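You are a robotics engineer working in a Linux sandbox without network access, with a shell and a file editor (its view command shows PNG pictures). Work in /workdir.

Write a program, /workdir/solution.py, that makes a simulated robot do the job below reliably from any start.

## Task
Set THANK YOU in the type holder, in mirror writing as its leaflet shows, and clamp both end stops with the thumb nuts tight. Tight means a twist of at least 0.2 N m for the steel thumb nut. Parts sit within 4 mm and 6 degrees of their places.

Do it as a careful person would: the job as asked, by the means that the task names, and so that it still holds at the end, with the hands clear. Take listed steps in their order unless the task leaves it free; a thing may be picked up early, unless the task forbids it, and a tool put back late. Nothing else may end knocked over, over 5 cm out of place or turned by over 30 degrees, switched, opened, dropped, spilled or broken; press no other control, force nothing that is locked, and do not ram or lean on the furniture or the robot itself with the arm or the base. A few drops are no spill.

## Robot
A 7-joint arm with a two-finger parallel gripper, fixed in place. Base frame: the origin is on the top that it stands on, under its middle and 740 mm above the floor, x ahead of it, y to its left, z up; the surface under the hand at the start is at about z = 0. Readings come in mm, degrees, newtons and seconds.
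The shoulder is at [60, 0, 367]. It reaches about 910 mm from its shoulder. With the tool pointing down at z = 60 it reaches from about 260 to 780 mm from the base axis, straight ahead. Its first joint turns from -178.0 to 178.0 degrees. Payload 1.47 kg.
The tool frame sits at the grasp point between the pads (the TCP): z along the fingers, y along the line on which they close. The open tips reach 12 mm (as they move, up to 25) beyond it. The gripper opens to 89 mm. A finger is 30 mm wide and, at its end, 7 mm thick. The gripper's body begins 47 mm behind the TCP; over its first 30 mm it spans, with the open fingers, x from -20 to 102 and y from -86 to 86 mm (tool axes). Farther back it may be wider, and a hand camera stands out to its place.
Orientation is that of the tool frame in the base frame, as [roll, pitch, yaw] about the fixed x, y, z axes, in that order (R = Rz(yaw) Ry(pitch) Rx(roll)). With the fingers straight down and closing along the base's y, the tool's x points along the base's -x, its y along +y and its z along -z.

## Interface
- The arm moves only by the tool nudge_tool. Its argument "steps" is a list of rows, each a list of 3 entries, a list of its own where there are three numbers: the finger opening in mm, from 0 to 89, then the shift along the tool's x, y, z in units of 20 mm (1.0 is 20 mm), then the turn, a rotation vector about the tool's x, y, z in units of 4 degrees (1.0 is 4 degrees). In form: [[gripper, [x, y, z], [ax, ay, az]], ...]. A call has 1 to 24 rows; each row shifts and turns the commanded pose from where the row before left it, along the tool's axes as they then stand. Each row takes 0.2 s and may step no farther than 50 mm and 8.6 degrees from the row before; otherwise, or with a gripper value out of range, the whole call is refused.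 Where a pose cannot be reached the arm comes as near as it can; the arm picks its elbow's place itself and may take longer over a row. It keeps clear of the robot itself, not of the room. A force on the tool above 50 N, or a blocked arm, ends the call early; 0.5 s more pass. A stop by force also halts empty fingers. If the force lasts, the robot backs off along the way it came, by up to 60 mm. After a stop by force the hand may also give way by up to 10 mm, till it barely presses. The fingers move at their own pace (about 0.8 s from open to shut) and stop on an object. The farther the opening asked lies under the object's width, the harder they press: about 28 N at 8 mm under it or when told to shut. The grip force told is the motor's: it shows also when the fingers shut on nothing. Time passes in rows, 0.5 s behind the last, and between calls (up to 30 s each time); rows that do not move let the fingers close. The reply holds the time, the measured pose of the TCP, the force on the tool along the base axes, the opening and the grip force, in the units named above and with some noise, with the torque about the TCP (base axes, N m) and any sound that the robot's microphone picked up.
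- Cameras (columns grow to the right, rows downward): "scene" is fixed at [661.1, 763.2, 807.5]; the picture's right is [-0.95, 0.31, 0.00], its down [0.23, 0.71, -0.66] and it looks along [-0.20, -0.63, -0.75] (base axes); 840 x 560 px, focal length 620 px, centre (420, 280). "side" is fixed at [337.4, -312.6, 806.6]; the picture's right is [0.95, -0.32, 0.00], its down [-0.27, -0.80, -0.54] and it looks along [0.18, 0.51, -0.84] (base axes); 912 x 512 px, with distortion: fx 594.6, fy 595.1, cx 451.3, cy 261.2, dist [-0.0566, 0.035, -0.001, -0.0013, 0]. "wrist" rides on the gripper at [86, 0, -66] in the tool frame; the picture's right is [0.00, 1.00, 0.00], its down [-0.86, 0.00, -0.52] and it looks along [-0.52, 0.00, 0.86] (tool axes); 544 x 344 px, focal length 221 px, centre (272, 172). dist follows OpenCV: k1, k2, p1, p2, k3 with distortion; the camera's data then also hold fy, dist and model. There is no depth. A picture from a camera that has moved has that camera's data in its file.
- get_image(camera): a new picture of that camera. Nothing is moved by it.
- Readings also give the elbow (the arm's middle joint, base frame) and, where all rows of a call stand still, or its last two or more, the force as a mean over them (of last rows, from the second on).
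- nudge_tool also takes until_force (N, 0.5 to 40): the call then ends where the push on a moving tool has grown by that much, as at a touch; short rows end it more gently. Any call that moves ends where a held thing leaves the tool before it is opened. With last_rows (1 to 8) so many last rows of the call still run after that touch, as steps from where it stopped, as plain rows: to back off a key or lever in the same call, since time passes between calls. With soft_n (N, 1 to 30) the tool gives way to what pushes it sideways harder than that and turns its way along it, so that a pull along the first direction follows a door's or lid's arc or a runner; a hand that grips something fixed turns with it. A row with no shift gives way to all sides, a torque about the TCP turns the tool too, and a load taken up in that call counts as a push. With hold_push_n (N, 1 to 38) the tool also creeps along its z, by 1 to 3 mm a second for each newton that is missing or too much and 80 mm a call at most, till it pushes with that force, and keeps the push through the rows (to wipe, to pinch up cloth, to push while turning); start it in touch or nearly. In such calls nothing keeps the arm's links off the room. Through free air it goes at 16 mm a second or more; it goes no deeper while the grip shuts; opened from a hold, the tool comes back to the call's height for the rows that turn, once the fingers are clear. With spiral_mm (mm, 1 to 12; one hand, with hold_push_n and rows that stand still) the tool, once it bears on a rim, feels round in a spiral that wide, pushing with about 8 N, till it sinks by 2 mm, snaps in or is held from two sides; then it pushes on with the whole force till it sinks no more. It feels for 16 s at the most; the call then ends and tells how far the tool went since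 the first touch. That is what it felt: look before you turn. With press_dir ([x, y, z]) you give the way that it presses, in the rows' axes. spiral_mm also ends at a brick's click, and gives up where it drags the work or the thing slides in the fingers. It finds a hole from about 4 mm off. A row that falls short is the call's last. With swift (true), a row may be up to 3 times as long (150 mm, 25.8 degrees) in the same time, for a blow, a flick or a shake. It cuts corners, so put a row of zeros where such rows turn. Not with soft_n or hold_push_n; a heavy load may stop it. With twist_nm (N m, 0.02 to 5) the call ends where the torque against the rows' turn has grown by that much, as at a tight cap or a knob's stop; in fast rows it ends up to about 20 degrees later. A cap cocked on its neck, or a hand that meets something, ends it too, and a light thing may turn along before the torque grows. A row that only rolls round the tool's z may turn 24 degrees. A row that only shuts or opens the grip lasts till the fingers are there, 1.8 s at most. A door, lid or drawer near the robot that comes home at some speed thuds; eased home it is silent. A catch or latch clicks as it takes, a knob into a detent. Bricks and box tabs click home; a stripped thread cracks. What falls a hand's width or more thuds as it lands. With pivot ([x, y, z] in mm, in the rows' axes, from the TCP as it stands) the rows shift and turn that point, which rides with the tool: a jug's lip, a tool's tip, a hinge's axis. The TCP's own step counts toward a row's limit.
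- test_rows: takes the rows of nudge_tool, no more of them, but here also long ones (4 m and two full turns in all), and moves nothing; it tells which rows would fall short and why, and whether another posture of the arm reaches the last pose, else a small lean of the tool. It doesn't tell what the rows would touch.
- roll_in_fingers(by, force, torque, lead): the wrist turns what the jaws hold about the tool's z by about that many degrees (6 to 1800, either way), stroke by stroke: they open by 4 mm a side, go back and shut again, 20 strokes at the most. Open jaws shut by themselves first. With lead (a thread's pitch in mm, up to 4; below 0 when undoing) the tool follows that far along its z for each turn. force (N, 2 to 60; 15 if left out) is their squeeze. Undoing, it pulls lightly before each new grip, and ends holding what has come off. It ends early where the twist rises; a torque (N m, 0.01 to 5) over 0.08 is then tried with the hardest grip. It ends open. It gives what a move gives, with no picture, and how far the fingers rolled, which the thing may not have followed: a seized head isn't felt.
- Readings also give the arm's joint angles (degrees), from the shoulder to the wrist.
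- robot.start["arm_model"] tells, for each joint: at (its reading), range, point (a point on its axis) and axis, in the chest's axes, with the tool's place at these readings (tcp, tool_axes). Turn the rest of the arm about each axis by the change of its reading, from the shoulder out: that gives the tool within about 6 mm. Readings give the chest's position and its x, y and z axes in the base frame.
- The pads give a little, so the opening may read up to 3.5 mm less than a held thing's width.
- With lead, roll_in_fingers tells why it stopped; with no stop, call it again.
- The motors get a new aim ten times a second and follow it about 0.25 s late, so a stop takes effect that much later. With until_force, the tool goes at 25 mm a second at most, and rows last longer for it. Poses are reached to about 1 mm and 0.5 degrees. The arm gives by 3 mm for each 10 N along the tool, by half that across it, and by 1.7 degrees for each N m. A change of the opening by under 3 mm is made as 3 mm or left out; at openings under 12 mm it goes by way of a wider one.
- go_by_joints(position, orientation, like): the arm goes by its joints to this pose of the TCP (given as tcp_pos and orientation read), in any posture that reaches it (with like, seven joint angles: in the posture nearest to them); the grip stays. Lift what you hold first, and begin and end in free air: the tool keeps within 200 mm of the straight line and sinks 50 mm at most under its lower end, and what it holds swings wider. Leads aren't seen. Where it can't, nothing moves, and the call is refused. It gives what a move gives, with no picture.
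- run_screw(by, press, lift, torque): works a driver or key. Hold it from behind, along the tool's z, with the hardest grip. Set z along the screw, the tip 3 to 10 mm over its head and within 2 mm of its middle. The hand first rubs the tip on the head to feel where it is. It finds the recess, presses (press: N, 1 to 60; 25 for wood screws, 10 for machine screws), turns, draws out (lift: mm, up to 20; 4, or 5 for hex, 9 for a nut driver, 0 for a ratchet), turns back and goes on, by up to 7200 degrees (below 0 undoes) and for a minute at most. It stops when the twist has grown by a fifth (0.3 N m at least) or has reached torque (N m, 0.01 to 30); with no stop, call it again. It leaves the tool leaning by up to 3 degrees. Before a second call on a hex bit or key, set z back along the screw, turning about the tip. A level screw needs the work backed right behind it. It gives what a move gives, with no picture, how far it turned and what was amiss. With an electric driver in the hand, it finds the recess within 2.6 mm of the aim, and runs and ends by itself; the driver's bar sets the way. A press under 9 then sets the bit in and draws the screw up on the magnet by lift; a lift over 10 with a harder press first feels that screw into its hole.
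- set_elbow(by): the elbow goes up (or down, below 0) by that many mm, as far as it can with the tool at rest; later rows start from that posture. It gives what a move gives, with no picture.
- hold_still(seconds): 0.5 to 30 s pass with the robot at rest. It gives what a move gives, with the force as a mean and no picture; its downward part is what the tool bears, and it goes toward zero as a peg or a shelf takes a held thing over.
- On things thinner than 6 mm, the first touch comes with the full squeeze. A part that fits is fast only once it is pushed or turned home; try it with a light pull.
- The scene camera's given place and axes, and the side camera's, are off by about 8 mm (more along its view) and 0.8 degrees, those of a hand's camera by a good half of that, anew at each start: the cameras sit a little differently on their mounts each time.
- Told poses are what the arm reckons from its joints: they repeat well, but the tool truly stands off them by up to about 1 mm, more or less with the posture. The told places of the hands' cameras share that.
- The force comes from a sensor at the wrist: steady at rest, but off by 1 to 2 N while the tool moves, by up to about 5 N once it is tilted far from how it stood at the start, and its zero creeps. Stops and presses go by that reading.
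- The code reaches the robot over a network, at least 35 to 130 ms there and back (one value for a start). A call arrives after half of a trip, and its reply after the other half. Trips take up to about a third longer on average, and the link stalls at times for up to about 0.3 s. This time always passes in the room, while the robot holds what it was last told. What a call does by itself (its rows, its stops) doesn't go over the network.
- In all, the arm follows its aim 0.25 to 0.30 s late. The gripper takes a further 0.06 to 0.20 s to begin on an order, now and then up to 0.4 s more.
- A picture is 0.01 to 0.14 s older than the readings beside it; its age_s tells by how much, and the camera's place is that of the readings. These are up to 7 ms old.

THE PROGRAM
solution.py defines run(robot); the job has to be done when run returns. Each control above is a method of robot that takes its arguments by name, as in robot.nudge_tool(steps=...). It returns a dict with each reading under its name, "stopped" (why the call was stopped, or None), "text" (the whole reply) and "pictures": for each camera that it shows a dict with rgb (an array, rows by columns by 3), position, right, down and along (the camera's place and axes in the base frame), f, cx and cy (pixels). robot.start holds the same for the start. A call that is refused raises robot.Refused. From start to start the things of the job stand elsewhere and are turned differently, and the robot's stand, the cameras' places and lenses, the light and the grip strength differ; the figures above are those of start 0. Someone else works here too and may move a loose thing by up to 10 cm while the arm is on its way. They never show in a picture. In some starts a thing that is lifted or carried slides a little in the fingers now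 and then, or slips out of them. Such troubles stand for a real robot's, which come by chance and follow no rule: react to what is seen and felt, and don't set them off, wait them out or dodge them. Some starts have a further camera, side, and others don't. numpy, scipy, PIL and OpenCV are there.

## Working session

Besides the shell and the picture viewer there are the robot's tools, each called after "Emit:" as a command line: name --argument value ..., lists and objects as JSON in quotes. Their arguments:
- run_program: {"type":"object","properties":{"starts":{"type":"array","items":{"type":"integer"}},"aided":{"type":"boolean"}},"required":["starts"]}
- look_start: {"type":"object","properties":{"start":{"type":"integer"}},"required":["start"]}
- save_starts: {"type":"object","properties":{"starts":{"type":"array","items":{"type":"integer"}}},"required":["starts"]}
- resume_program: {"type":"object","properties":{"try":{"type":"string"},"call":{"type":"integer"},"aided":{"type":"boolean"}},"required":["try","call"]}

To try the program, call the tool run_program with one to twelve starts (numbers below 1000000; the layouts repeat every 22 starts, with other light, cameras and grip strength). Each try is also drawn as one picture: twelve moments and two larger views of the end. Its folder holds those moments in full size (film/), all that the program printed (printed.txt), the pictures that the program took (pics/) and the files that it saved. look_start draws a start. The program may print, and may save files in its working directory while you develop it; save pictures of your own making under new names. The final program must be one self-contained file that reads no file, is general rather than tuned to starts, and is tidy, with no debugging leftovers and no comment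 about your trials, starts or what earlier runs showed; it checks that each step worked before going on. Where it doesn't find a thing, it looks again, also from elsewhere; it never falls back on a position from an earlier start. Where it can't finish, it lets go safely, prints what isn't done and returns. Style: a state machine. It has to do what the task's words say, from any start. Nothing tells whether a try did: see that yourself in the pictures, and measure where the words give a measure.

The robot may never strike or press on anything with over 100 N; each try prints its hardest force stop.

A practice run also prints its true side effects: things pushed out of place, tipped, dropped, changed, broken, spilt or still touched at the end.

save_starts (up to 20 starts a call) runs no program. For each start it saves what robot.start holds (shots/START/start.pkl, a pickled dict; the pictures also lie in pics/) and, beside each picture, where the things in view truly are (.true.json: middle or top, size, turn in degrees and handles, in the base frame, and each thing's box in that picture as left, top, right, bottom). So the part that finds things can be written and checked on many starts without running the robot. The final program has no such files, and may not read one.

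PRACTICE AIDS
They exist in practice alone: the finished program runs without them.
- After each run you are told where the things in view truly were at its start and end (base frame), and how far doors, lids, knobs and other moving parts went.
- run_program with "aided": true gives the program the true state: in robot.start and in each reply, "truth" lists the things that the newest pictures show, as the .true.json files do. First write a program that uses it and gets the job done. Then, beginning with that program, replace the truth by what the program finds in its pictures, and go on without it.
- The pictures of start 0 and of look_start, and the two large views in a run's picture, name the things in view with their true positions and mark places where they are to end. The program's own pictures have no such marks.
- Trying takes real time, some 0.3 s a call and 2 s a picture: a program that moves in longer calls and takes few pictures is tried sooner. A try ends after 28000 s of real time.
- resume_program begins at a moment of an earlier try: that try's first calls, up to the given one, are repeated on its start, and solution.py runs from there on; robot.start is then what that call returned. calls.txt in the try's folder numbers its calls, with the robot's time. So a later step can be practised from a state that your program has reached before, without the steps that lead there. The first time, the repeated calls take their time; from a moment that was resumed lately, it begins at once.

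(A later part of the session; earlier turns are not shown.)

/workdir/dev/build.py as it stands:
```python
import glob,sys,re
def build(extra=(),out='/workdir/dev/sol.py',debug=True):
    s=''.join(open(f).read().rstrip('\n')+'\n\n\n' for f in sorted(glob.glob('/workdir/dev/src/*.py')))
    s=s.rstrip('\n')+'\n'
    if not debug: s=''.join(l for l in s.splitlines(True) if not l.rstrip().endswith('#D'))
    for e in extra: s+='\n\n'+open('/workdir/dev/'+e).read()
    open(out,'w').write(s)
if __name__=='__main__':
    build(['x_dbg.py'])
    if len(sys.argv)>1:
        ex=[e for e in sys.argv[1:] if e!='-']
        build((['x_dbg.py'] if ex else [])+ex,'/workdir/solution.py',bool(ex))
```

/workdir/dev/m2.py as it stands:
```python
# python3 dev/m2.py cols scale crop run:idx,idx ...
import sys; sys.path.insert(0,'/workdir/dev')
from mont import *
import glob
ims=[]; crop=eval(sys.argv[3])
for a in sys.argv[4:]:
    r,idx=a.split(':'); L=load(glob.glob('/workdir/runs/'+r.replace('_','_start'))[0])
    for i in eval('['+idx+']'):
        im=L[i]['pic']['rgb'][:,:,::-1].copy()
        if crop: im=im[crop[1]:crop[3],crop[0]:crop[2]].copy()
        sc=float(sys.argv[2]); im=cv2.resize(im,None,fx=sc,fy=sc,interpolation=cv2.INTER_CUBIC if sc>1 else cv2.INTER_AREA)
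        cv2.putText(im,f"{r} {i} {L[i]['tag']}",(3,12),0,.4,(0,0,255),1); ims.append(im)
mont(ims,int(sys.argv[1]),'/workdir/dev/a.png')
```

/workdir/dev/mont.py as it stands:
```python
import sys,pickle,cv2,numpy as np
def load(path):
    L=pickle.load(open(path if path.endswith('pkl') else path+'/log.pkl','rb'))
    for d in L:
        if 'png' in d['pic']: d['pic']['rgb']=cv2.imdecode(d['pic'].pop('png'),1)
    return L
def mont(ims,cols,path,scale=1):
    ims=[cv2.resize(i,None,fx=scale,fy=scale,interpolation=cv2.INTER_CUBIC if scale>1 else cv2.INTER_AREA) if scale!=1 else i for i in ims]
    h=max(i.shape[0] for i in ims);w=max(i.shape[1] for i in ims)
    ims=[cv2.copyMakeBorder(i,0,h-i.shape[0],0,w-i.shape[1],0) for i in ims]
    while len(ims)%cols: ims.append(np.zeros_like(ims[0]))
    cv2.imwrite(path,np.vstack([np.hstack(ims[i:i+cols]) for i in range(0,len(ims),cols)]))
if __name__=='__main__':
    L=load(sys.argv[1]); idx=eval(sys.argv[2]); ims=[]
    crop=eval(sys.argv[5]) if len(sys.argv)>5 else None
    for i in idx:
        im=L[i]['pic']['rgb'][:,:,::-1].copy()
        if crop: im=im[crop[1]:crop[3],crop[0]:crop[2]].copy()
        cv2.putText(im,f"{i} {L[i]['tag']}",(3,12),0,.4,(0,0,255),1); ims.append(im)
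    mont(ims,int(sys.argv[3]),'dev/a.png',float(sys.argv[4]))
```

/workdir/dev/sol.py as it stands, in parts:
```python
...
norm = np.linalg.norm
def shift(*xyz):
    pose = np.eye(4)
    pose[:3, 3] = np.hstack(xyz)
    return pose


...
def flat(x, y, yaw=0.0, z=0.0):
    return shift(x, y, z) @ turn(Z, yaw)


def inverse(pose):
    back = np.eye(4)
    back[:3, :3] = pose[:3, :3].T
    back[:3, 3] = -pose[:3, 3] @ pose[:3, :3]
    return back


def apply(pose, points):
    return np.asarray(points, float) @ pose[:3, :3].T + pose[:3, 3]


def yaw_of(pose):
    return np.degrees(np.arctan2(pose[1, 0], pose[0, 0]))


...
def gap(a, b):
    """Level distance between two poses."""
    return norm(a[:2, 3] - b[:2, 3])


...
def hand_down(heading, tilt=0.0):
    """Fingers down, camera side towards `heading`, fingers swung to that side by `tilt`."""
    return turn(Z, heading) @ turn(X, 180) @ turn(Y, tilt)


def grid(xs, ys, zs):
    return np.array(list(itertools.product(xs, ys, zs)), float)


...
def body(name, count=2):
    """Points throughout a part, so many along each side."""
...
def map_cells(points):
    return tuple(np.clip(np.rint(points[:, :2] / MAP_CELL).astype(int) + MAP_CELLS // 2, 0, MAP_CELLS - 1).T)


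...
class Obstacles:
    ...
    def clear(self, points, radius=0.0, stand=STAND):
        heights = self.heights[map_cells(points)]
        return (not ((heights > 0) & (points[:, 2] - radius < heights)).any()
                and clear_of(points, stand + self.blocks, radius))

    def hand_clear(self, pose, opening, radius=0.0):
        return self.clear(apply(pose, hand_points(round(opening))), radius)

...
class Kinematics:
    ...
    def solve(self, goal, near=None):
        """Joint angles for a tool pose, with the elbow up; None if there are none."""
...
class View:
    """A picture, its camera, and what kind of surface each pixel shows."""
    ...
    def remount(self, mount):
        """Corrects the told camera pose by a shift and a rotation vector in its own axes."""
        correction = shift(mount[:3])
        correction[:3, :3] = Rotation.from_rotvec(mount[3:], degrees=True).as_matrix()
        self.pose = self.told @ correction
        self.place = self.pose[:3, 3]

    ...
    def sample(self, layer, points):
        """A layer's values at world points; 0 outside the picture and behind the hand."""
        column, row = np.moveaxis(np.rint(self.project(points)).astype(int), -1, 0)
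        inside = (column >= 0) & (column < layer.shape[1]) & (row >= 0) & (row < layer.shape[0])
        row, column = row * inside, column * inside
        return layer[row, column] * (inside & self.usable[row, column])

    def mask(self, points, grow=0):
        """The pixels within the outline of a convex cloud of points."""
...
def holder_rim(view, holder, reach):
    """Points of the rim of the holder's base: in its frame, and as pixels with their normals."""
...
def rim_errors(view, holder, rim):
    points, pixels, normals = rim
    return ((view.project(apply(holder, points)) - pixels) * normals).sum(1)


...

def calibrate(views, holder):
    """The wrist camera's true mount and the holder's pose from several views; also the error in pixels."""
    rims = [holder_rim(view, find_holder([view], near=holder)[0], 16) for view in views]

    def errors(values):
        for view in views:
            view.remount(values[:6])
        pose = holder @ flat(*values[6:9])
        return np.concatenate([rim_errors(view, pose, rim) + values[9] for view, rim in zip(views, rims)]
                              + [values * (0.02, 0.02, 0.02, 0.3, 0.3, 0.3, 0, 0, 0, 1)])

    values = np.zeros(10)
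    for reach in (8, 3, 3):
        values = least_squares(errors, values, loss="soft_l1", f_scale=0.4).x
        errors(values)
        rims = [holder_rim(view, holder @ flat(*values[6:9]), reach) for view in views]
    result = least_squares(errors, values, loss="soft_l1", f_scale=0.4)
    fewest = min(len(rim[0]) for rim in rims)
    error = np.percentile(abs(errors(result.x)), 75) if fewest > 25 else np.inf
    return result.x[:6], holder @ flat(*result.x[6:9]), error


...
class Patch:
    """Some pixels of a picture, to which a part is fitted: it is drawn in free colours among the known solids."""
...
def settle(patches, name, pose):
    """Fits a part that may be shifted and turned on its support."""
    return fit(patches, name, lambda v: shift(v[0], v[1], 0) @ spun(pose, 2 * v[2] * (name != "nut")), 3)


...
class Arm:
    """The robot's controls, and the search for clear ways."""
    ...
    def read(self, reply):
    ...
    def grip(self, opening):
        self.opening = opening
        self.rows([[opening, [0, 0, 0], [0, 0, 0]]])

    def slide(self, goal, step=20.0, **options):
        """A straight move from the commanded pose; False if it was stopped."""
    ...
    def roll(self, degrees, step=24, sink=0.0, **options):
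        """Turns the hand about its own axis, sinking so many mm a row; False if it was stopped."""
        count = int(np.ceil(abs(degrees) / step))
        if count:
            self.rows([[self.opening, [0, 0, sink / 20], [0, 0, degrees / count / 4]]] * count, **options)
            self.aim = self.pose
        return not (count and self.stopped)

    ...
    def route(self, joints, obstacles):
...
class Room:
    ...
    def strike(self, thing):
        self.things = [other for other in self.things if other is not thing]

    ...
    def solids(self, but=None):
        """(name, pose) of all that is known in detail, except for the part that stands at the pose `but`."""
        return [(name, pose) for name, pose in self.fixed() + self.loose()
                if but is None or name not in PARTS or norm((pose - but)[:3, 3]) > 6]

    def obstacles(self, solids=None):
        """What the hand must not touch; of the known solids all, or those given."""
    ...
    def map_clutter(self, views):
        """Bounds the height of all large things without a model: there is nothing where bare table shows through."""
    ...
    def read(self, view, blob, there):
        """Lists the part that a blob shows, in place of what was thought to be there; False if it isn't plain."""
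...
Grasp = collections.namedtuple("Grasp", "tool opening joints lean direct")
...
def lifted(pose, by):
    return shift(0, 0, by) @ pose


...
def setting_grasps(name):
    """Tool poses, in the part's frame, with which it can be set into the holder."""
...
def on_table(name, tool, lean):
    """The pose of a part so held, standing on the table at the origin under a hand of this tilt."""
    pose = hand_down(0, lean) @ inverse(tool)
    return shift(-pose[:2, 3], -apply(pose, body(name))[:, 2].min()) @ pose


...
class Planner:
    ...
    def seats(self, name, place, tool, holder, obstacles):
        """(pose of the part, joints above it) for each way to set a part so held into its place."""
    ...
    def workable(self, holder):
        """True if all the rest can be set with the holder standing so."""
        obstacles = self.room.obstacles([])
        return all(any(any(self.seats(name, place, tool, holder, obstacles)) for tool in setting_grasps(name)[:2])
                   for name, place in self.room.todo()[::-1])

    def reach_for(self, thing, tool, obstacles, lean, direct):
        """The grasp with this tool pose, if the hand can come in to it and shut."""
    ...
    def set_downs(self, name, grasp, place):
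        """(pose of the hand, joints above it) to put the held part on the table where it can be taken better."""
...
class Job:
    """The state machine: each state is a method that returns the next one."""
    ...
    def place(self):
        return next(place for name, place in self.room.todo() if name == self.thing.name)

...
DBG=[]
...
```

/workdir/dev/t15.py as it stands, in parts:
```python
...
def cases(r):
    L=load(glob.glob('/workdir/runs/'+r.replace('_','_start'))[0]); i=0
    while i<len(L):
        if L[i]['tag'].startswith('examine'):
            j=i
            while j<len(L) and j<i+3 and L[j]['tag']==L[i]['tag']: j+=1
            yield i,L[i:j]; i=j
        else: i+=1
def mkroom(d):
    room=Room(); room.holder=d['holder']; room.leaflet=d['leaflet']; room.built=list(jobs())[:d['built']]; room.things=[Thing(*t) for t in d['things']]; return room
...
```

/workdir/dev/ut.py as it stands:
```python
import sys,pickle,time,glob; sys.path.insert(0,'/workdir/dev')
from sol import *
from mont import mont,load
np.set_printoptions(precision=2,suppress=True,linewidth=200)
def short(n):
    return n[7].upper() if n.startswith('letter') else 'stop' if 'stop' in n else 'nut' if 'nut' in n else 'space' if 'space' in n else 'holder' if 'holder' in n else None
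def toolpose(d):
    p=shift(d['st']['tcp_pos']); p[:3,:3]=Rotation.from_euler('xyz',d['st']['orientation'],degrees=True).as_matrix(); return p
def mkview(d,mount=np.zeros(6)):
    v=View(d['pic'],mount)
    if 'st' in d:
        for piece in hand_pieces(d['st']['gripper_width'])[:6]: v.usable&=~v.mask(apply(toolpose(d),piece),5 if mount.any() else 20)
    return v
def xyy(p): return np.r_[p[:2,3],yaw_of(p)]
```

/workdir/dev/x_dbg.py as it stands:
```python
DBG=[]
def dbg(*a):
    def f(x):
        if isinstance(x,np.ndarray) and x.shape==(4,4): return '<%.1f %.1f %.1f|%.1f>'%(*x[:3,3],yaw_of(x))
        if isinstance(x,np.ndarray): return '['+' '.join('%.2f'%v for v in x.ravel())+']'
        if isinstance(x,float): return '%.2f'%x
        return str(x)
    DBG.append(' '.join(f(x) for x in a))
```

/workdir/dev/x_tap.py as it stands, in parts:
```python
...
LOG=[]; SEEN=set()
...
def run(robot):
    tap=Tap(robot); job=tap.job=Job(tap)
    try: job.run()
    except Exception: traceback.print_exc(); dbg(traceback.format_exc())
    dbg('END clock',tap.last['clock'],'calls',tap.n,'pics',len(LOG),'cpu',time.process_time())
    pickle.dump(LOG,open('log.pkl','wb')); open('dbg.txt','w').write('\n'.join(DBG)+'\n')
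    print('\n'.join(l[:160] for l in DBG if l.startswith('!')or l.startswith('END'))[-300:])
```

```bash
cd /workdir/dev; python3 - <<'E'
s=open('x_tap.py').read()
s=s.replace("pickle.dump(LOG,open('log.pkl','wb'));","pickle.dump(LOG,open('log.pkl','wb')); pickle.dump(dict(start={k:v for k,v in robot.start.items() if k!='pictures'},last={k:v for k,v in tap.last.items() if k!='pictures'}),open('end.pkl','wb'));")
s=s.replace("print('\\n'.join(l[:160] for l in DBG if l.startswith('!')or l.startswith('END'))[-300:])","print('; '.join(l[2:40].replace('the ','') for l in DBG if l.startswith('!') and not l.startswith(('! felt','! exam')) and 'awkw' not in l)[-300:])")
open('x_tap.py','w').write(s)
E
cat > jb.py <<'E'
from t15 import *
class Fake:
    class Refused(Exception): pass
    def __init__(s,start): s.start=start
def getlog(r): return load(glob.glob('/workdir/runs/'+r.replace('_','_start'))[0])
def mkjob(r,idx=-1):
    L=getlog(r); d=L[idx]; folder=glob.glob('/workdir/runs/'+r.replace('_','_start'))[0]
    try: start=pickle.load(open(folder+'/end.pkl','rb'))['start']
    except FileNotFoundError: start=pickle.load(open('/workdir/shots/%d/start.pkl'%(int(r.split('_')[1])%22),'rb'))
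    job=Job(Fake(start)); job.arm.read(d['st']); job.arm.mount=d['mount']; job.arm.aim=job.arm.pose
    job.room=job.planner.room=room=mkroom(d)
    first=next(e for e in L if e['mount'].any()); h=room.holder; room.holder=first['holder']
    room.map_clutter([mkview(e,np.zeros(6)) for e in L if e['cam']=='wrist' and e['tag'].split()[0] in('survey','calibrate') and not View.remount(mkview(e),d['mount'])]); room.holder=h
    return job,L
def moveto(job,pose):
    job.arm.joints=job.arm.kinematics.solve(pose,job.arm.joints); job.arm.pose=job.arm.aim=pose
E
cat > t18.py <<'E'
from jb import *
for r,name,lean in (('027_47','space',0),('027_45','stop',-15),('027_51','O',65)):
    job,L=mkjob(r); d=L[-1]; arm,room=job.arm,job.room
    job.thing=min((t for t in room.things if t.name==name),key=lambda t:gap(t.pose,arm.pose)); room.strike(job.thing)
    print(r,'joints',arm.joints,'tool',arm.pose[:3,2]); moveto(job,lifted(arm.pose,45))
    g=Grasp(d['grasp'],30,None,lean,False); arm.load=apply(inverse(g.tool),body(name))
    ob=room.obstacles(); print(' hand clear',ob.hand_clear(arm.pose,arm.width),'load',ob.clear(apply(arm.pose,arm.load)),arm.joints)
    t=time.time(); opts=list(itertools.islice(job.planner.set_downs(name,g,job.place()),6)); print(' options',len(opts),time.time()-t)
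    for p,j in opts:
        rt=arm.route(j,ob); print('  ',xyy(p),j,rt and [np.round(x) for x in rt])
E
python3 build.py; python3 t18.py
```

```text
027_47 joints [  5.7  25.3   0.1 150.5  -1.2   4.1 -83.7] tool [ 0.  0. -1.]
 hand clear True load True [  5.38  14.99   0.49 152.68  -0.61  12.32 -84.15]
 options 0 0.22708797454833984
027_45 joints [ 53.8  16.    2.7 167.9  29.1  11.3  -4.5] tool [-0.22 -0.14 -0.97]
 hand clear True load True [ 54.14   0.22  -1.99 171.52  13.25  23.03   7.59]
 options 6 0.10423827171325684
   [208.59 255.3   31.7 ] [ 56.56  14.72   0.89 151.73  13.47  27.77  13.05] [array([ 57.,  15.,   1., 152.,  13.,  28.,  13.])]
   [283.59 205.3   31.7 ] [ 41.24  16.01   0.33 149.32   4.95  29.55   5.27] [array([ 41.,  16.,   0., 149.,   5.,  30.,   5.])]
   [258.59 255.3   31.7 ] [ 49.69  18.02   0.62 145.71   8.88  30.82  10.42] [array([ 50.,  18.,   1., 146.,   9.,  31.,  10.])]
   [308.59 155.3   31.7 ] [ 31.96  14.95   0.01 151.25   0.15  28.81   0.15] [array([ 32.,  15.,   0., 151.,   0.,  29.,   0.])]
   [308.59 205.3   31.7 ] [ 38.59  18.12   0.24 145.43   3.39  31.38   4.02] [array([ 39.,  18.,   0., 145.,   3.,  31.,   4.])]
   [158.59 305.3   31.7 ] [ 67.7   17.04   1.28 147.83  18.35  28.38  20.12] [array([ 68.,  17.,   1., 148.,  18.,  28.,  20.])]
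027_51 joints [  15.3   21.2   -2.   153.  -119.3   21.1  -11.5] tool [ 0.34 -0.25 -0.91]
 hand clear True load True [  14.08    8.94   -2.72  158.79 -105.02   18.56  -28.78]
 options 6 0.455169677734375
   [ 431.56 -186.26  -36.7 ] [ 25.52  68.72 -34.44 154.69  13.03 -73.8   50.91] [array([ 15., -13.,  -3., 168., -69.,  21., -67.]), array([ 19.,  15., -21., 167., -30., -23., -16.]), array([ 23.,  42., -38., 165.,   8., -67.,  34.]), array([ 26.,  69., -34., 155.,  13., -74.,  51.])]
   [ 456.56 -211.26  -36.7 ] [  4.85  59.51 -22.47 148.96  11.67 -73.29  29.93] [array([ 21., -32.,  -3., 170., -41.,  35., -92.]), array([  6.,  15., -25., 165.,  14., -52.,   7.]), array([  5.,  60., -22., 149.,  12., -73.,  30.])]
   [ 431.56 -261.26  -36.7 ] [-28.09  55.91  -5.07 147.44   2.35 -77.9    6.26] [array([ 15., -13.,  -3., 168., -69.,  21., -67.]), array([ -7.,  11.,  -4., 163., -34., -23., -31.]), array([-28.,  34.,  -5., 159.,   2., -67.,   4.]), array([-28.,  56.,  -5., 147.,   2., -78.,   6.])]
   [ 481.56 -261.26  -36.7 ] [-12.67  56.07 -14.75 141.51   5.82 -69.18  16.98] [array([ 21., -32.,  -3., 170., -41.,  35., -92.]), array([-12.,  18., -16., 157.,   7., -48.,   5.]), array([-13.,  56., -15., 142.,   6., -69.,  17.])]
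   [386.26 431.56  53.3 ] [ 51.49  54.67   1.2  133.83  -0.37 -63.49  -1.29] [array([ 14.,  -2.,  -3., 164., -88.,  18., -47.]), array([ 51.,  44.,   1., 140.,  -0., -59.,  -1.]), array([ 51.,  55.,   1., 134.,  -0., -63.,  -1.])]
   [386.26 456.56  53.3 ] [ 58.61  55.18  -3.6  130.26   1.1  -60.27   3.78] [array([ 14.,  -2.,  -3., 164., -88.,  18., -47.]), array([ 59.,  45.,  -4., 136.,   1., -56.,   3.]), array([ 59.,  55.,  -4., 130.,   1., -60.,   4.])]
```

```bash
cd /workdir; sed -n '232,240p' runs/027_start51/calls.txt; python3 - <<'E'
import pickle
s=pickle.load(open('shots/7/start.pkl','rb')); print(s['arm_model']['range'])
E
cat > dev/x_e3.py <<'E'
def run(robot):
    np.set_printoptions(precision=1,suppress=True,linewidth=200)
    print(robot.start['joint angles'],robot.start['tcp_pos'],'arm_model' in robot.start)
    r=robot.start; P=np.array(r['tcp_pos']); O=r['orientation']; J=r['joint angles']
    for d in ((0,0,5),(0,0,40),(0,0,70),(0,0,140),(40,-30,70),(80,-60,140)):
        try:
            a=robot.go_by_joints(position=(P+d).tolist(),orientation=O,like=J); print(d,a['joint angles'],a['stopped'])
            a=robot.go_by_joints(position=(P).tolist(),orientation=O,like=J); print('  back',a['joint angles'],a['stopped'])
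        except robot.Refused as e: print(d,e)
E
python3 dev/build.py x_e3.py
```

```text
232 324.2 s nudge_tool
233 325.9 s nudge_tool
234 326.0 s get_image
235 327.5 s nudge_tool
236 329.4 s go_by_joints
237 331.1 s go_by_joints
238 332.3 s go_by_joints
239 334.4 s go_by_joints
240 340.1 s nudge_tool
[[-175.0, 175.0], [-116.0, 118.0], [-175.0, 175.0], [-3.0, 181.0], [-175.0, 175.0], [-95.0, 178.0], [-175.0, 175.0]]
```

Emit:
resume_program --try "027_start51" --call 235 --aided true

```text
start 51: the program ran to its end; ended at 347 s after 12 calls; force stops 0; side effects: ty o is still touched; picture: runs/028_start51/film.png
truly, at the start (base frame, mm): type holder middle [108.0, 438.0, 19.0], turned -80.0 degrees; letter t type middle [354.0, 493.0, 12.0], turned 135.0 degrees; letter h type middle [376.0, 3.0, 12.0], turned -12.0 degrees; letter a type middle [412.0, 149.0, 12.0], turned -45.0 degrees; letter n type middle [286.0, 4.0, 12.0], turned -168.0 degrees; letter k type middle [454.0, 571.0, 12.0], turned 82.0 degrees; brass space middle [253.0, 234.0, 10.0], turned 121.0 degrees; letter y type middle [272.0, 702.0, 12.0], turned 108.0 degrees; letter o type middle [358.0, 73.0, 12.0], turned 167.0 degrees; letter u type middle [258.0, 315.0, 12.0], turned 35.0 degrees; black end stop middle [371.0, 309.0, 8.0], turned 170.0 degrees; black end stop middle [300.0, 68.0, 8.0], turned 78.0 degrees; steel thumb nut middle [309.0, 389.0, 7.0], turned 111.0 degrees; steel thumb nut middle [404.0, -122.0, 7.0], turned 180.0 degrees
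truly, at the end (base frame, mm): type holder middle [108.0, 438.0, 19.0], turned -80.0 degrees; letter t type middle [96.0, 506.0, 32.0], turned 99.0 degrees; letter h type middle [99.0, 489.0, 32.0], turned 99.0 degrees; letter a type middle [102.0, 472.0, 32.0], turned 99.0 degrees; letter n type middle [105.0, 455.0, 32.0], turned -81.0 degrees; letter k type middle [108.0, 438.0, 32.0], turned 99.0 degrees; brass space middle [111.0, 422.0, 30.0], turned -81.0 degrees; letter y type middle [114.0, 407.0, 32.0], turned 99.0 degrees; letter o type middle [368.0, 45.0, 54.0], turned -144.0 degrees; letter u type middle [258.0, 315.0, 12.0], turned 35.0 degrees; black end stop middle [371.0, 309.0, 8.0], turned 170.0 degrees; black end stop middle [300.0, 68.0, 8.0], turned 78.0 degrees; steel thumb nut middle [309.0, 389.0, 7.0], turned 111.0 degrees; steel thumb nut middle [404.0, -122.0, 7.0], turned 180.0 degrees; letter r type middle [270.0, -70.0, 12.0], turned -90.0 degrees; letter v type middle [200.0, -10.0, 12.0], turned -90.0 degrees
[16.4, 8.9, -5.1, 158.7, -104.6, 18.2, -29.1] [359.0, 51.6, 78.9] True
(0, 0, 5) [16.4, 7.5, -5.2, 159.4, -102.7, 18.1, -31.4] None
  back [16.4, 8.8, -5.0, 158.7, -104.6, 18.2, -29.2] None
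(0, 0, 40) [16.2, -3.0, -5.6, 164.2, -86.2, 18.4, -49.6] None
  back [16.2, 9.0, -4.9, 158.6, -104.9, 18.2, -28.9] None
(0, 0, 70) [17.7, -12.7, -5.8, 167.9, -69.7, 21.0, -66.1] None
  back [15.3, 9.1, -3.9, 158.6, -104.5, 18.3, -29.3] None
(0, 0, 140) [27.3, -32.1, -9.6, 169.2, -45.6, 36.7, -88.6] None
  back [19.5, 9.1, -7.7, 158.6, -104.5, 18.2, -28.5] None
(40, -30, 70) [15.5, -6.3, -12.5, 161.7, -76.2, 17.6, -67.8] None
  back [18.9, 9.1, -7.2, 158.6, -103.7, 18.1, -29.7] None
(80, -60, 140) [24.5, -16.6, -23.8, 157.7, -53.7, 27.0, -96.4] None
  back [16.6, 9.0, -5.2, 158.7, -105.2, 18.2, -28.5] None
```

```bash
cd /workdir/dev; cat > t18.py <<'E'
from jb import *
r,name,lean='027_47','space',0
job,L=mkjob(r); d=L[-1]; arm,room=job.arm,job.room
job.thing=t=min((t for t in room.things if t.name==name),key=lambda t:gap(t.pose,arm.pose))
ob=room.obstacles(room.solids(but=t.pose))
for tool in setting_grasps(name):
    g=job.planner.reach_for(t,tool,ob,0,True); print(g and g.joints, list(job.planner.seats(name,job.place(),tool,room.holder,room.obstacles([]))), ob.hand_clear(t.pose@tool,21))
print(job.planner.workable(room.holder))
room.strike(job.thing)
g=Grasp(d['grasp'],30,None,lean,False); print(g.tool); print(on_table(name,g.tool,0))
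print(room.heights[map_cells(grid(np.arange(360,500,20),np.arange(-40,120,20),(0,)))].reshape(7,-1))
r,name,lean='027_45','stop',-15
job,L=mkjob(r); d=L[-1]; arm,room=job.arm,job.room
print(d['grasp'],on_table(name,d['grasp'],lean),d['st']['gripper_width'])
E
python3 t18.py; cd ..; python3 dev/m2.py 4 0.7 None 027_45:98,99 027_50:42,43 027_47:59,60 027_47:6,7,8,9
```

```text
None [(array([[  1. ,   0. ,   0. , -16.7],
       [  0. ,   1. ,   0. ,   0. ],
       [  0. ,   0. ,   1. ,  29.5],
       [  0. ,   0. ,   0. ,   1. ]]), array([ 65.4 ,  12.21,  -0.  , 152.53,  -0.02,  15.26, -26.75]))] False
None [(array([[  1. ,   0. ,   0. , -16.7],
       [  0. ,   1. ,   0. ,   0. ],
       [  0. ,   0. ,   1. ,  29.5],
       [  0. ,   0. ,   0. ,   1. ]]), array([ 65.4 ,  12.2 ,  -0.  , 152.55,  -0.02,  15.25, 153.25]))] True
None [(array([[ -1. ,  -0. ,   0. , -16.7],
       [  0. ,  -1. ,   0. ,   0. ],
       [  0. ,   0. ,   1. ,  29.5],
       [  0. ,   0. ,   0. ,   1. ]]), array([ 65.4 ,  12.21,  -0.  , 152.53,  -0.02,  15.26, -26.75]))] True
None [(array([[ -1. ,  -0. ,   0. , -16.7],
       [  0. ,  -1. ,   0. ,   0. ],
       [  0. ,   0. ,   1. ,  29.5],
       [  0. ,   0. ,   0. ,   1. ]]), array([ 65.4 ,  12.2 ,  -0.  , 152.55,  -0.02,  15.25, 153.25]))] False
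True
[[-0.    1.    0.    0.  ]
 [ 1.   -0.    0.    0.  ]
 [ 0.    0.   -1.   17.58]
 [ 0.    0.    0.    1.  ]]
[[-0.   1.   0.   0. ]
 [-1.   0.   0.   0. ]
 [ 0.  -0.   1.   9.5]
 [ 0.   0.   0.   1. ]]
[[0. 0. 0. 0. 0. 0. 0. 0.]
 [0. 0. 0. 0. 0. 0. 0. 0.]
 [0. 0. 0. 0. 0. 0. 0. 0.]
 [0. 0. 0. 0. 0. 0. 0. 0.]
 [0. 0. 0. 0. 0. 0. 0. 0.]
 [0. 0. 0. 0. 0. 0. 0. 0.]
 [0. 0. 0. 0. 0. 0. 0. 0.]]
[[-0.93  0.26  0.25 -9.75]
 [ 0.25  0.97 -0.07  2.61]
 [-0.26  0.   -0.97 22.22]
 [ 0.    0.    0.    1.  ]] [[-0.97  0.26  0.    0.  ]
 [-0.26 -0.97  0.    0.  ]
 [ 0.    0.    1.    7.5 ]
 [ 0.    0.    0.    1.  ]] 21.1
```

View /workdir/dev/a.png

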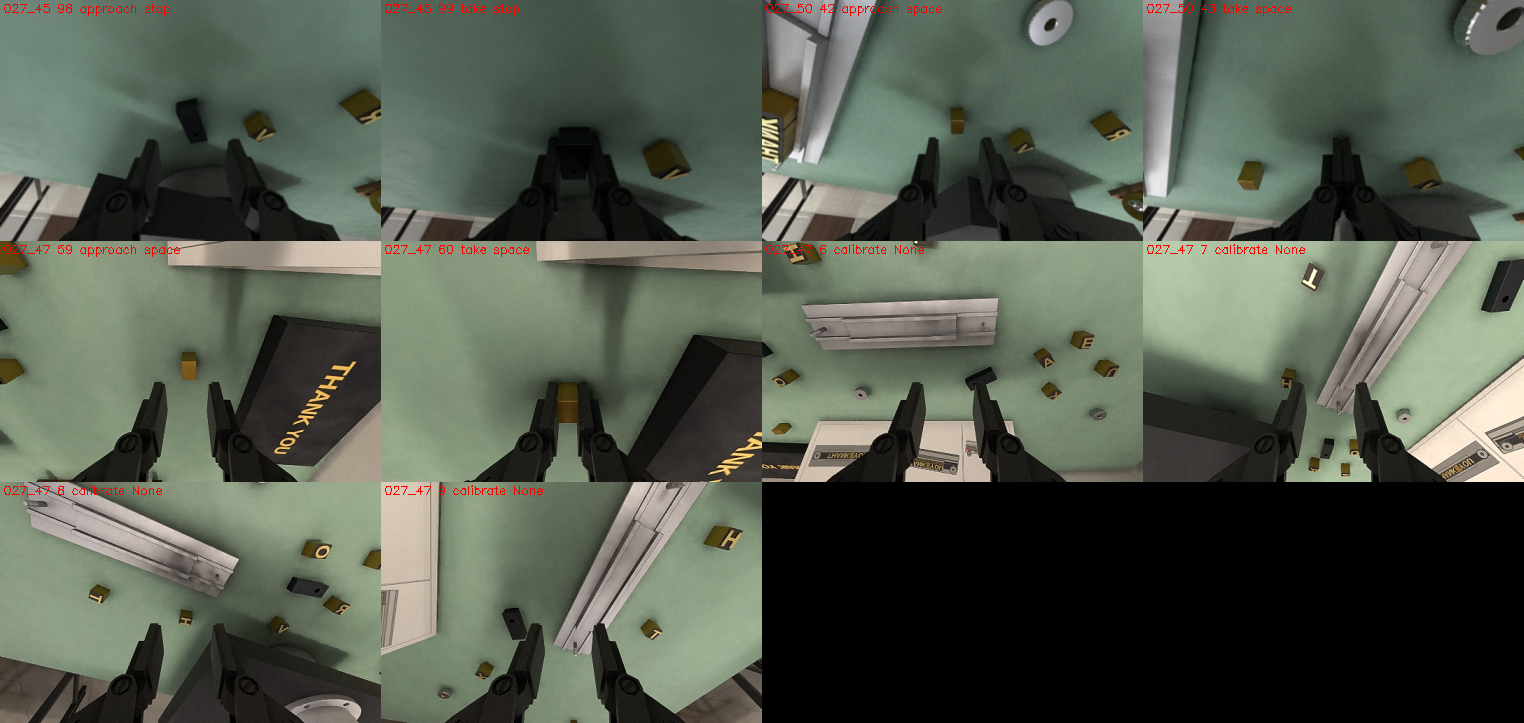

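```bash
cd /workdir/dev; cat > t19.py <<'E'
from jb import *
import sol
def cal(views,holder,start=np.zeros(6),prior=(0.02,0.3),first=16):
    for v in views: v.remount(start)
    def errors(values):
        for view in views: view.remount(values[:6])
        pose = holder @ flat(*values[6:9])
        return np.concatenate([rim_errors(view, pose, rim) + values[9] for view, rim in zip(views, rims)]+ [values * (*[prior[0]]*3, *[prior[1]]*3, 0, 0, 0, 1)])
    values=np.r_[start,np.zeros(4)]
    for reach in (5,3,3):
        errors(values) if reach<5 else 0
        rims=[holder_rim(v,holder@flat(*values[6:9]),reach) for v in views]
        res=least_squares(errors,values,loss='soft_l1',f_scale=0.4); values=res.x
    sd=np.sqrt(np.diag(np.linalg.inv(res.jac.T@res.jac)))*0.25
    return values,[len(r[0]) for r in rims],sd
def parterr(L,mount):
    E=[]
    for d in L:
        if d['tag'].split()[0] not in('inspect',): continue
        v=mkview(d,mount)
        for t in d['truth']:
            n=short(t['name'])
            if n and len(n)==1:
                p=flat(*t['centre'][:2],t['yaw'],11.5)
                if norm(p[:3,3]-v.place)<260 and v.sample(v.usable,apply(p,body(n)*1.4)).all():
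                    s,q=settle([Patch(v,v.mask(apply(p,body(n)),7))],n,p)
                    if s<0.45: E.append((q-p)[:2,3])
    E=np.array(E); return np.sqrt((E**2).sum(1).mean()),len(E)
for r in sys.argv[1:]:
    L=getlog(r); i0=next(i for i,e in enumerate(L) if e['mount'].any()); m=L[i0]['mount']; h=L[i0]['holder']
    W=[d for d in L if d['cam']=='wrist']
    sets=dict(cal=('calibrate',),sur=('calibrate','survey'),all=('calibrate','survey','inspect'))
    for k,tags in sets.items():
        vs=[mkview(d,m) for d in W if d['tag'].split()[0] in tags and d['built']==0]
        x,n,sd=cal(vs,h,m)
        print(r,k,x[:6],'b %.2f'%x[9],'sd',sd[:6],'err %.2f %d'%parterr(L,x[:6]),n if k=='sur' else '',flush=True)
E
(python3 t19.py 027_47 027_46 027_44 027_49 027_52 > /tmp/a.txt & python3 t19.py 027_45 027_50 027_48 027_53 027_54 > /tmp/b.txt; wait); cat /tmp/a.txt /tmp/b.txt
```

```text
027_47 cal [ 2.62  1.53  3.38  0.69 -0.11  0.15] b 0.02 sd [0.19 0.22 0.2  0.05 0.06 0.06] err 1.88 12 
027_47 sur [1.96 0.98 2.54 0.52 0.04 0.15] b 0.11 sd [0.07 0.06 0.07 0.01 0.01 0.02] err 2.01 12 [67, 121, 55, 27, 3, 130, 93, 114, 92]
027_47 all [ 2.7   0.61  3.2   0.49 -0.05  0.01] b 0.06 sd [0.05 0.04 0.02 0.01 0.01 0.01] err 1.70 13 
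027_46 cal [ 1.1  -1.52 -3.79 -0.13 -0.18 -0.11] b 0.06 sd [0.12 0.15 0.09 0.04 0.03 0.03] err 1.18 12 
027_46 sur [ 1.29 -1.29 -3.66 -0.07 -0.23 -0.12] b 0.04 sd [0.07 0.07 0.06 0.01 0.01 0.01] err 1.18 12 [120, 102, 75, 12, 0, 130, 97, 117, 91]
027_46 all [ 0.94 -1.41 -4.29 -0.13 -0.17 -0.11] b 0.14 sd [0.06 0.06 0.04 0.01 0.01 0.01] err 1.32 12 
027_44 cal [-0.28 -1.43  7.54 -0.13 -0.06 -0.02] b 0.12 sd [0.18 0.17 0.18 0.04 0.05 0.04] err 0.85 12 
027_44 sur [-1.15 -1.49  6.91 -0.12  0.2  -0.15] b 0.19 sd [0.07 0.07 0.07 0.01 0.02 0.02] err 0.87 11 [58, 130, 78, 0, 0, 129, 90, 115, 90]
027_44 all [-0.6  -1.06  7.16 -0.07  0.02 -0.04] b 0.25 sd [0.06 0.04 0.03 0.01 0.01 0.01] err 0.95 12 
027_49 cal [ 3.19  2.22 -0.41  0.25 -0.34  0.09] b -0.07 sd [0.19 0.18 0.2  0.04 0.05 0.04] err 1.00 13 
027_49 sur [ 2.54  1.58 -0.42  0.12 -0.16  0.09] b -0.03 sd [0.05 0.06 0.07 0.01 0.01 0.01] err 0.92 13 [101, 130, 130, 72, 43, 130, 91, 114, 93]
027_49 all [ 2.52  1.74 -0.44  0.14 -0.15  0.1 ] b 0.01 sd [0.04 0.04 0.03 0.01 0.01 0.01] err 0.99 13 
027_52 cal [-3.49 -1.36  7.9   0.25  0.01 -0.08] b 0.26 sd [0.18 0.15 0.18 0.04 0.05 0.05] err 0.63 12 
027_52 sur [-3.64 -0.84  7.92  0.38  0.03 -0.07] b 0.24 sd [0.06 0.06 0.07 0.01 0.01 0.02] err 0.76 13 [0, 38, 120, 130, 87, 130, 88, 112, 86]
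027_52 all [-4.01 -0.79  7.62  0.36  0.05  0.04] b 0.29 sd [0.05 0.03 0.04 0.01 0.01 0.  ] err 0.92 13 
027_45 cal [-2.37  3.5   4.49  0.2   0.31  0.38] b 0.28 sd [0.2  0.16 0.19 0.04 0.06 0.05] err 0.94 14 
027_45 sur [-2.08  3.56  4.38  0.25  0.27  0.24] b 0.29 sd [0.09 0.07 0.09 0.02 0.02 0.01] err 0.89 14 [93, 130, 57, 0, 0, 130, 85, 111, 86]
027_45 all [-2.43  3.28  3.78  0.15  0.34  0.24] b 0.38 sd [0.05 0.05 0.04 0.01 0.01 0.01] err 0.86 14 
027_50 cal [-6.17  3.38 -0.86  0.36  0.24  0.21] b 0.31 sd [0.14 0.16 0.09 0.04 0.03 0.03] err 0.93 15 
027_50 sur [-6.08  3.19 -0.84  0.35  0.28  0.06] b 0.28 sd [0.08 0.07 0.06 0.01 0.01 0.01] err 0.83 15 [127, 93, 55, 0, 0, 130, 82, 112, 89]
027_50 all [-6.05  2.9  -1.44  0.24  0.27  0.06] b 0.38 sd [0.07 0.06 0.04 0.01 0.01 0.01] err 1.10 15 
027_48 cal [ 2.82 -1.5  -1.83 -0.28  0.23 -0.26] b 0.08 sd [0.11 0.17 0.08 0.04 0.02 0.03] err 0.77 16 
027_48 sur [ 3.32 -1.73 -1.82 -0.31  0.13 -0.35] b 0.13 sd [0.05 0.05 0.05 0.01 0.01 0.01] err 0.56 16 [130, 130, 130, 84, 55, 129, 93, 116, 96]
027_48 all [ 3.23 -1.96 -2.38 -0.4   0.14 -0.33] b 0.26 sd [0.05 0.05 0.03 0.01 0.01 0.  ] err 0.63 16 
027_53 cal [-1.26  0.16 -1.51  0.44 -0.35 -0.17] b 0.18 sd [0.11 0.14 0.07 0.03 0.02 0.02] err 1.41 12 
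027_53 sur [-1.23  0.43 -1.54  0.51 -0.36 -0.2 ] b 0.21 sd [0.06 0.05 0.05 0.01 0.01 0.01] err 1.46 12 [130, 122, 91, 34, 9, 130, 89, 115, 94]
027_53 all [-1.59  0.4  -2.05  0.47 -0.29 -0.21] b 0.28 sd [0.04 0.03 0.04 0.01 0.01 0.01] err 1.53 12 
027_54 cal [ 3.6   0.13 -4.74  0.42  0.12  0.32] b 0.27 sd [0.12 0.15 0.09 0.04 0.03 0.03] err 0.76 15 
027_54 sur [ 3.3  -0.06 -5.02  0.36  0.19  0.35] b 0.29 sd [0.06 0.06 0.06 0.01 0.01 0.01] err 0.87 15 [130, 130, 100, 45, 13, 130, 99, 115, 90]
027_54 all [ 3.43  0.32 -4.76  0.44  0.14  0.4 ] b 0.29 sd [0.04 0.04 0.03 0.01 0.01 0.01] err 0.87 15 
```

```bash
cd /workdir; f(){ sed -n "$2" runs/027_start$1/dbg.txt | grep -v "^  pic" | sed 's/stopped nudge_tool stopped in//; s/the force on the tool changed by as much as/F/; s/the torque against the turn.*\[\(.*\[\)/T [\1/' | cut -c1-120; echo ----; }; f 48 '274,296p'; f 48 '340,372p'; f 49 '71,79p'; f 49 '116,127p'; f 54 '450,590p' | grep -v "row .*T \["
```

```text
choose stop <283.0 -38.2 92.0|66.3>
search stop <283.0 -38.2 92.0|66.3>
  stray [579.77 -670.26 40.00] 1.00
  stray [609.77 99.74 32.00] 1.00
  stray [-170.23 -310.26 7.00] 0.94
examine stop <-97.4 -389.2 329.8|-22.2>
! examined stop None 0 inf 0
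examine stop <-97.4 -389.2 329.8|-22.2>
! examined stop <611.8 100.0 29.3|-144.4> [0.59 -0.63 0.51] 0.51 3
choose stop <608.2 64.9 162.8|-92.3>
approach stop <608.2 64.9 162.8|-92.3>
! 10 the stop cannot be reached
search stop <608.2 64.9 162.8|-92.3>
----
  gripped 0.80 0.21 [-0.24 -0.18 -0.00]
carry nut <59.4 -223.1 73.2|-149.9>
  slide 0 0.80
  holder <1.1 0.8 0.0|-0.0>
insert_nut nut <286.8 -35.6 77.8|66.3>
   row 7: F  [285.6, -35.2, 64.3] [0.6, -0.9, 0.4]
  down [-0.67 0.27 9.20] [0.60 -0.90 0.40]
! felt nut [-0.68 14.03 4.40] None
   row 3: F  [273.0, -29.3, 57.3] [0.7, -2.5, 2.0]
  down [-0.18 14.14 2.20] [0.70 -2.50 2.00]
run_down nut <273.0 -29.3 57.3|66.2>
   row 9: the torque grew by the amount asked; the com [285.0, -35.1, 55.2] [-1.0, 0.8, 3.6]
  strokes 10
tighten nut <285.0 -35.1 55.2|-167.4>
  proof 0.38 0 34.20 -0.02
  proof 0.38 0 33.80 0.04
  proof 0.32 0 33.10 -0.01
  proof 0.32 0 33.70 -0.01
   row 8: the torque grew by the amount asked; the com [285.3, -34.6, 56.0] [-0.2, 0.0, 0.3]
  proof 0.28 1 18.00 -0.02
   row 10: the torque grew by the amount asked; the co [284.8, -34.6, 56.3] [-0.9, 0.2, 0.7]
  proof 0.28 2 25.30 0.00
   row 9: F  [285.2, -34.5, 65.2] [0.6, -0.2, 1.6]
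  height -0.31
check nut <284.2 -34.7 108.2|84.6>
  likeness nut [0.93]
choose nut <284.2 -34.7 108.2|84.6>
approach nut <284.2 -34.7 108.2|84.6>
  measured 0.25 <-0.2 0.1 0.0|0.0> True 42.00 0
take nut <-17.4 -252.4 78.6|-0.1>
----
! 0 the holder stands in the way of the hand
choose None <337.5 37.8 124.4|-18.0>
approach T <337.5 37.8 124.4|-18.0>
  measured 0.30 <-0.4 0.2 0.0|-0.3> True 37.00 0
take T <332.3 211.5 85.5|164.6>
   row 8: F  [333.4, 212.0, 38.2] [0.1, -0.3, 0.4]
! 0 the fingers met something beside the T
search T <331.7 210.1 86.4|164.1>
----
set_down H <192.0 -146.0 75.7|-9.3>
   row 20: F [329.1, -148.4, 30.6] [0.1, 0.1, 0.7]
  put <324.3 -150.3 11.4|-159.4> [0.00 0.00 1.00]
examine H <341.9 -143.3 79.3|20.6>
  stray [317.87 -132.65 32.00] 0.77
! examined H <317.7 -131.2 11.5|-157.3> [-0.00 -0.00 1.00] 0.86 3
examine H <313.9 -145.4 90.5|-24.5>
! 1 the H was not found
inspect H <313.9 -145.4 90.5|-24.5>
----
insert_nut nut <239.4 414.7 78.6|89.9>
   row 8: F  [240.2, 415.3, 64.7] [-0.2, -0.3, 0.6]
  down [-0.27 -0.40 9.20] [-0.20 -0.30 0.60]
   row 4: it sank and bears again, or is held from two [240.1, 415.7, 60.8] [-0.4, 0.2, 0.9]
! felt nut [-0.14 -0.29 5.31] stopped in row 4: it sank and bears again, or is held from two sides; the commanded pose i
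   row 4: F  [240.1, 415.7, 60.8] [-0.3, 0.1, 1.0]
  down [-0.14 -0.29 5.31] [-0.30 0.10 1.00]
run_down nut <240.1 415.7 60.8|89.3>
   row 3: the torque grew by the amount asked; the com [239.5, 415.5, 57.0] [-0.9, -1.3, 0.9]
  strokes 11
tighten nut <239.5 415.5 57.0|129.8>
  proof 0.38 0 40.00 0.00
  proof 0.38 0 40.00 0.01
  proof 0.32 0 39.50 0.03
  proof 0.32 0 39.90 0.01
  proof 0.28 0 39.50 0.00
  proof 0.28 0 38.10 0.00
  proof 0.25 0 39.50 -0.01
  proof 0.25 0 40.50 0.03
   row 9: F  [239.5, 415.3, 65.0] [-0.2, 0.1, 1.0]
  height -0.51
! 11 a nut does not come tight
run_down nut <239.4 414.8 73.4|139.3>
   row 2: the torque grew by the amount asked; the com [238.1, 414.7, 55.9] [-3.1, -1.5, 0.7]
  strokes 1
tighten nut <238.1 414.7 55.9|-177.2>
  proof 0.38 0 38.80 0.00
  proof 0.38 0 40.30 0.03
  proof 0.32 0 40.40 0.01
  proof 0.32 0 40.20 0.02
  proof 0.28 0 39.50 0.01
  proof 0.28 0 39.50 0.00
  proof 0.25 0 40.30 0.02
   row 8: the torque grew by the amount asked; the com [239.5, 415.1, 56.0] [-0.6, -1.3, 0.3]
  proof 0.25 1 21.60 0.02
   row 9: F  [240.1, 414.7, 65.2] [-0.7, -0.1, 1.2]
  height -0.31
check nut <239.3 414.0 107.5|163.1>
  likeness nut [0.96]
choose nut <239.3 414.0 107.5|163.1>
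approach nut <239.3 414.0 107.5|163.1>
  measured 0.35 <-0.5 0.5 0.0|0.0> True 42.00 0
take nut <403.8 435.7 78.9|120.0>
  gripped 0.40 0.48 [0.47 -0.07 0.00]
carry nut <404.4 435.4 73.8|120.0>
  slide 0 0.77
  holder <-0.0 -0.4 0.0|-0.1>
insert_nut nut <240.4 184.7 78.5|90.3>
   row 10: F [240.3, 185.4, 61.7] [-1.5, 0.1, 0.8]
  down [0.13 -0.27 6.40] [-1.50 0.10 0.80]
run_down nut <240.3 185.4 61.7|89.8>
   row 3: the torque grew by the amount asked; the com [240.8, 185.1, 56.8] [1.4, -1.4, 0.4]
  strokes 11
tighten nut <240.8 185.1 56.8|90.0>
  proof 0.38 0 35.40 0.00
  proof 0.38 0 36.00 -0.01
  proof 0.32 0 36.60 0.06
  proof 0.32 0 35.70 0.01
  proof 0.28 0 36.30 0.03
  proof 0.28 0 35.80 0.04
  proof 0.25 0 36.30 0.07
  proof 0.25 0 37.00 0.02
   row 9: F  [241.2, 185.8, 65.1] [-0.6, 0.3, 1.1]
  height -0.41
! 12 a nut does not come tight
run_down nut <240.8 185.4 73.4|123.8>
   row 2: the torque grew by the amount asked; the com [240.2, 185.4, 55.5] [-2.3, 1.0, 0.5]
  strokes 1
tighten nut <240.2 185.4 55.5|161.4>
  proof 0.38 0 35.60 0.03
  proof 0.38 0 36.50 0.05
  proof 0.32 0 36.40 0.04
  proof 0.32 0 36.90 0.06
  proof 0.28 0 36.00 0.08
   row 3: the torque grew by the amount asked; the com [241.0, 185.2, 57.0] [-0.2, 0.1, 1.3]
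  proof 0.28 1 3.20 0.08
   row 4: the torque grew by the amount asked; the com [240.5, 185.3, 56.9] [-0.5, -0.5, 2.9]
  proof 0.25 2 8.60 0.05
   row 9: F  [240.4, 185.4, 65.3] [-0.7, 0.0, 2.0]
  height -0.21
check nut <239.5 184.8 107.9|173.7>
  likeness nut [0.95]
review nut <239.5 184.8 107.9|173.7>
  review 2
  likeness T [0.97 0.93]
  likeness H [0.95 0.93]
  likeness A [0.97 0.95]
  likeness N [0.96 0.93]
  likeness K [0.95 0.92]
  likeness space [1.00 1.00]
  likeness Y [0.96 0.97]
  likeness O [0.95 0.95]
  likeness U [0.94 0.94]
  likeness stop [0.64 0.65]
  likeness stop [0.69 0.74]
  likeness nut [0.97 0.98]
  likeness nut [1.00 0.98]
choose nut <210.5 286.3 135.8|24.9>
finish nut <210.5 286.3 135.8|24.9>
END clock 1122.50 calls 740 pics 121 cpu 50.41
----
```

```bash
cd /workdir; grep "^  pic" runs/027_start54/dbg.txt | tail -4; cat > dev/x_e3.py <<'E'
def run(robot):
    np.set_printoptions(precision=2,suppress=True,linewidth=200)
    arm=Arm(robot); nut=np.array([240.7,185.2])
    def at(z): return shift(nut,z)@hand_down(yaw_of(arm.pose))
    def regrip(z=56.6):
        arm.grip(36); arm.roll(-arm.joints[6]-100); arm.aim=arm.pose; arm.slide(at(z),5); 
    def trace(sign,n=12,step=2):
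        t0=arm.twist; arm.grip(0); r=robot.hold_still(seconds=0.5); out=[]; w=arm.width; j0=arm.joints[6]
        for i in range(n):
            arm.roll(sign*step,step); out.append(arm.twist-t0)
        print(' trace',sign,'w',w,'grip',r['grasp_force'],np.array(out),arm.joints[6]-j0)
    regrip(); trace(1,16,3)
    regrip(); trace(-1,10,3)
    regrip(); trace(1,16,3)
    regrip()
    r=robot.roll_in_fingers(by=60,force=60,torque=0.5,lead=1); arm.read(r); arm.aim=arm.pose
    print(r['text'][:900])
    regrip(); trace(-1,10,3)
E
python3 dev/build.py x_e3.py
```

```text
  pic 117 call 586
  pic 118 call 736
  pic 119 call 738
  pic 120 call 740
```

Emit:
resume_program --try "027_start54" --call 736 --aided true

```text
start 54: the program ran to its end; ended at 1221 s after 77 calls; force stops 1, the hardest at 110 N; side effects: ty nut0 is still touched; picture: runs/029_start54/film.png
truly, at the start (base frame, mm): type holder middle [240.0, 300.0, 19.0], turned -90.0 degrees; letter t type middle [356.0, 245.0, 12.0], turned -111.0 degrees; letter h type middle [324.0, 307.0, 12.0], turned -16.0 degrees; letter a type middle [114.0, 479.0, 12.0], turned -78.0 degrees; letter n type middle [326.0, 154.0, 12.0], turned -155.0 degrees; letter k type middle [413.0, 585.0, 12.0], turned 106.0 degrees; brass space middle [411.0, 194.0, 10.0], turned -10.0 degrees; letter y type middle [166.0, 504.0, 12.0], turned -167.0 degrees; letter o type middle [481.0, 22.0, 12.0], turned -103.0 degrees; letter u type middle [304.0, 522.0, 12.0], turned -168.0 degrees; black end stop middle [312.0, 459.0, 8.0], turned -3.0 degrees; black end stop middle [386.0, 339.0, 8.0], turned 37.0 degrees; steel thumb nut middle [404.0, 435.0, 7.0], turned -129.0 degrees; steel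 thumb nut middle [401.0, 35.0, 7.0], turned 94.0 degrees; letter e type middle [270.0, 565.0, 12.0], turned -87.0 degrees
truly, at the end (base frame, mm): type holder middle [247.0, 300.0, 19.0], turned -93.0 degrees; letter t type middle [251.0, 368.0, 32.0], turned 87.0 degrees; letter h type middle [250.0, 351.0, 32.0], turned 87.0 degrees; letter a type middle [249.0, 334.0, 32.0], turned 87.0 degrees; letter n type middle [248.0, 317.0, 32.0], turned -93.0 degrees; letter k type middle [247.0, 300.0, 32.0], turned 87.0 degrees; brass space middle [246.0, 284.0, 30.0], turned 86.0 degrees; letter y type middle [245.0, 267.0, 32.0], turned 87.0 degrees; letter o type middle [407.0, 42.0, 9.0], turned 160.0 degrees; letter u type middle [243.0, 235.0, 32.0], turned 87.0 degrees; black end stop middle [240.0, 197.0, 20.0], turned -93.0 degrees; black end stop middle [253.0, 402.0, 20.0], turned 86.0 degrees; steel thumb nut middle [240.0, 185.0, 33.0], turned -162.0 degrees; steel thumb nut middle [380.0, 44.0, 7.0], turned 75.0 degrees; letter v type middle [200.0, 40.0, 12.0], turned -90.0 degrees; letter r type middle [270.0, -20.0, 12.0], turned -90.0 degrees
 trace 1 w 0.0 grip 18.5 [0.02 0.03 0.02 0.03 0.02 0.02 0.03 0.02 0.02 0.02 0.02 0.02 0.02 0.02 0.02 0.02] 38.099999999999994
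 trace -1 w 25.2 grip 22.4 [-0.19 -0.2  -0.12 -0.12 -0.06 -0.06 -0.05 -0.01  0.   -0.02] -20.39999999999999
 trace 1 w 25.6 grip 22.8 [0.02 0.02 0.04 0.02 0.06 0.13 0.15 0.16 0.21 0.17 0.17 0.12 0.09 0.05 0.01 0.  ] 35.0
clock: 1206.5
tcp_pos: [240.3, 184.9, 55.7]
orientation: [-179.8, 0.1, 94.9]
wrist_force: [-0.2, 0.0, 0.5]
mean force: [-0.64, 0.19, 0.52]
ft_torque: [0.01, -0.06, -0.03]
gripper_width: 38.9
grasp_force: 0.1
joint angles: [40.7, 10.8, 0.8, 169.1, -13.9, 0.3, -39.5]
elbow: [140.0, 69.9, 645.1]
chest position: [-0.1, -0.2, 367.0]
chest axes: [[1.0, 0.0, 0.0], [0.0, 1.0, 0.0], [0.0, 0.0, 1.0]]
stops so far: 1, the hardest at 110 N
fingers rolled: 60.0
strokes: 1
 trace -1 w 25.6 grip 22.9 [-0.16 -0.14 -0.07 -0.09 -0.05 -0.02  0.05 -0.09 -0.12 -0.18] -22.60000000000001
```

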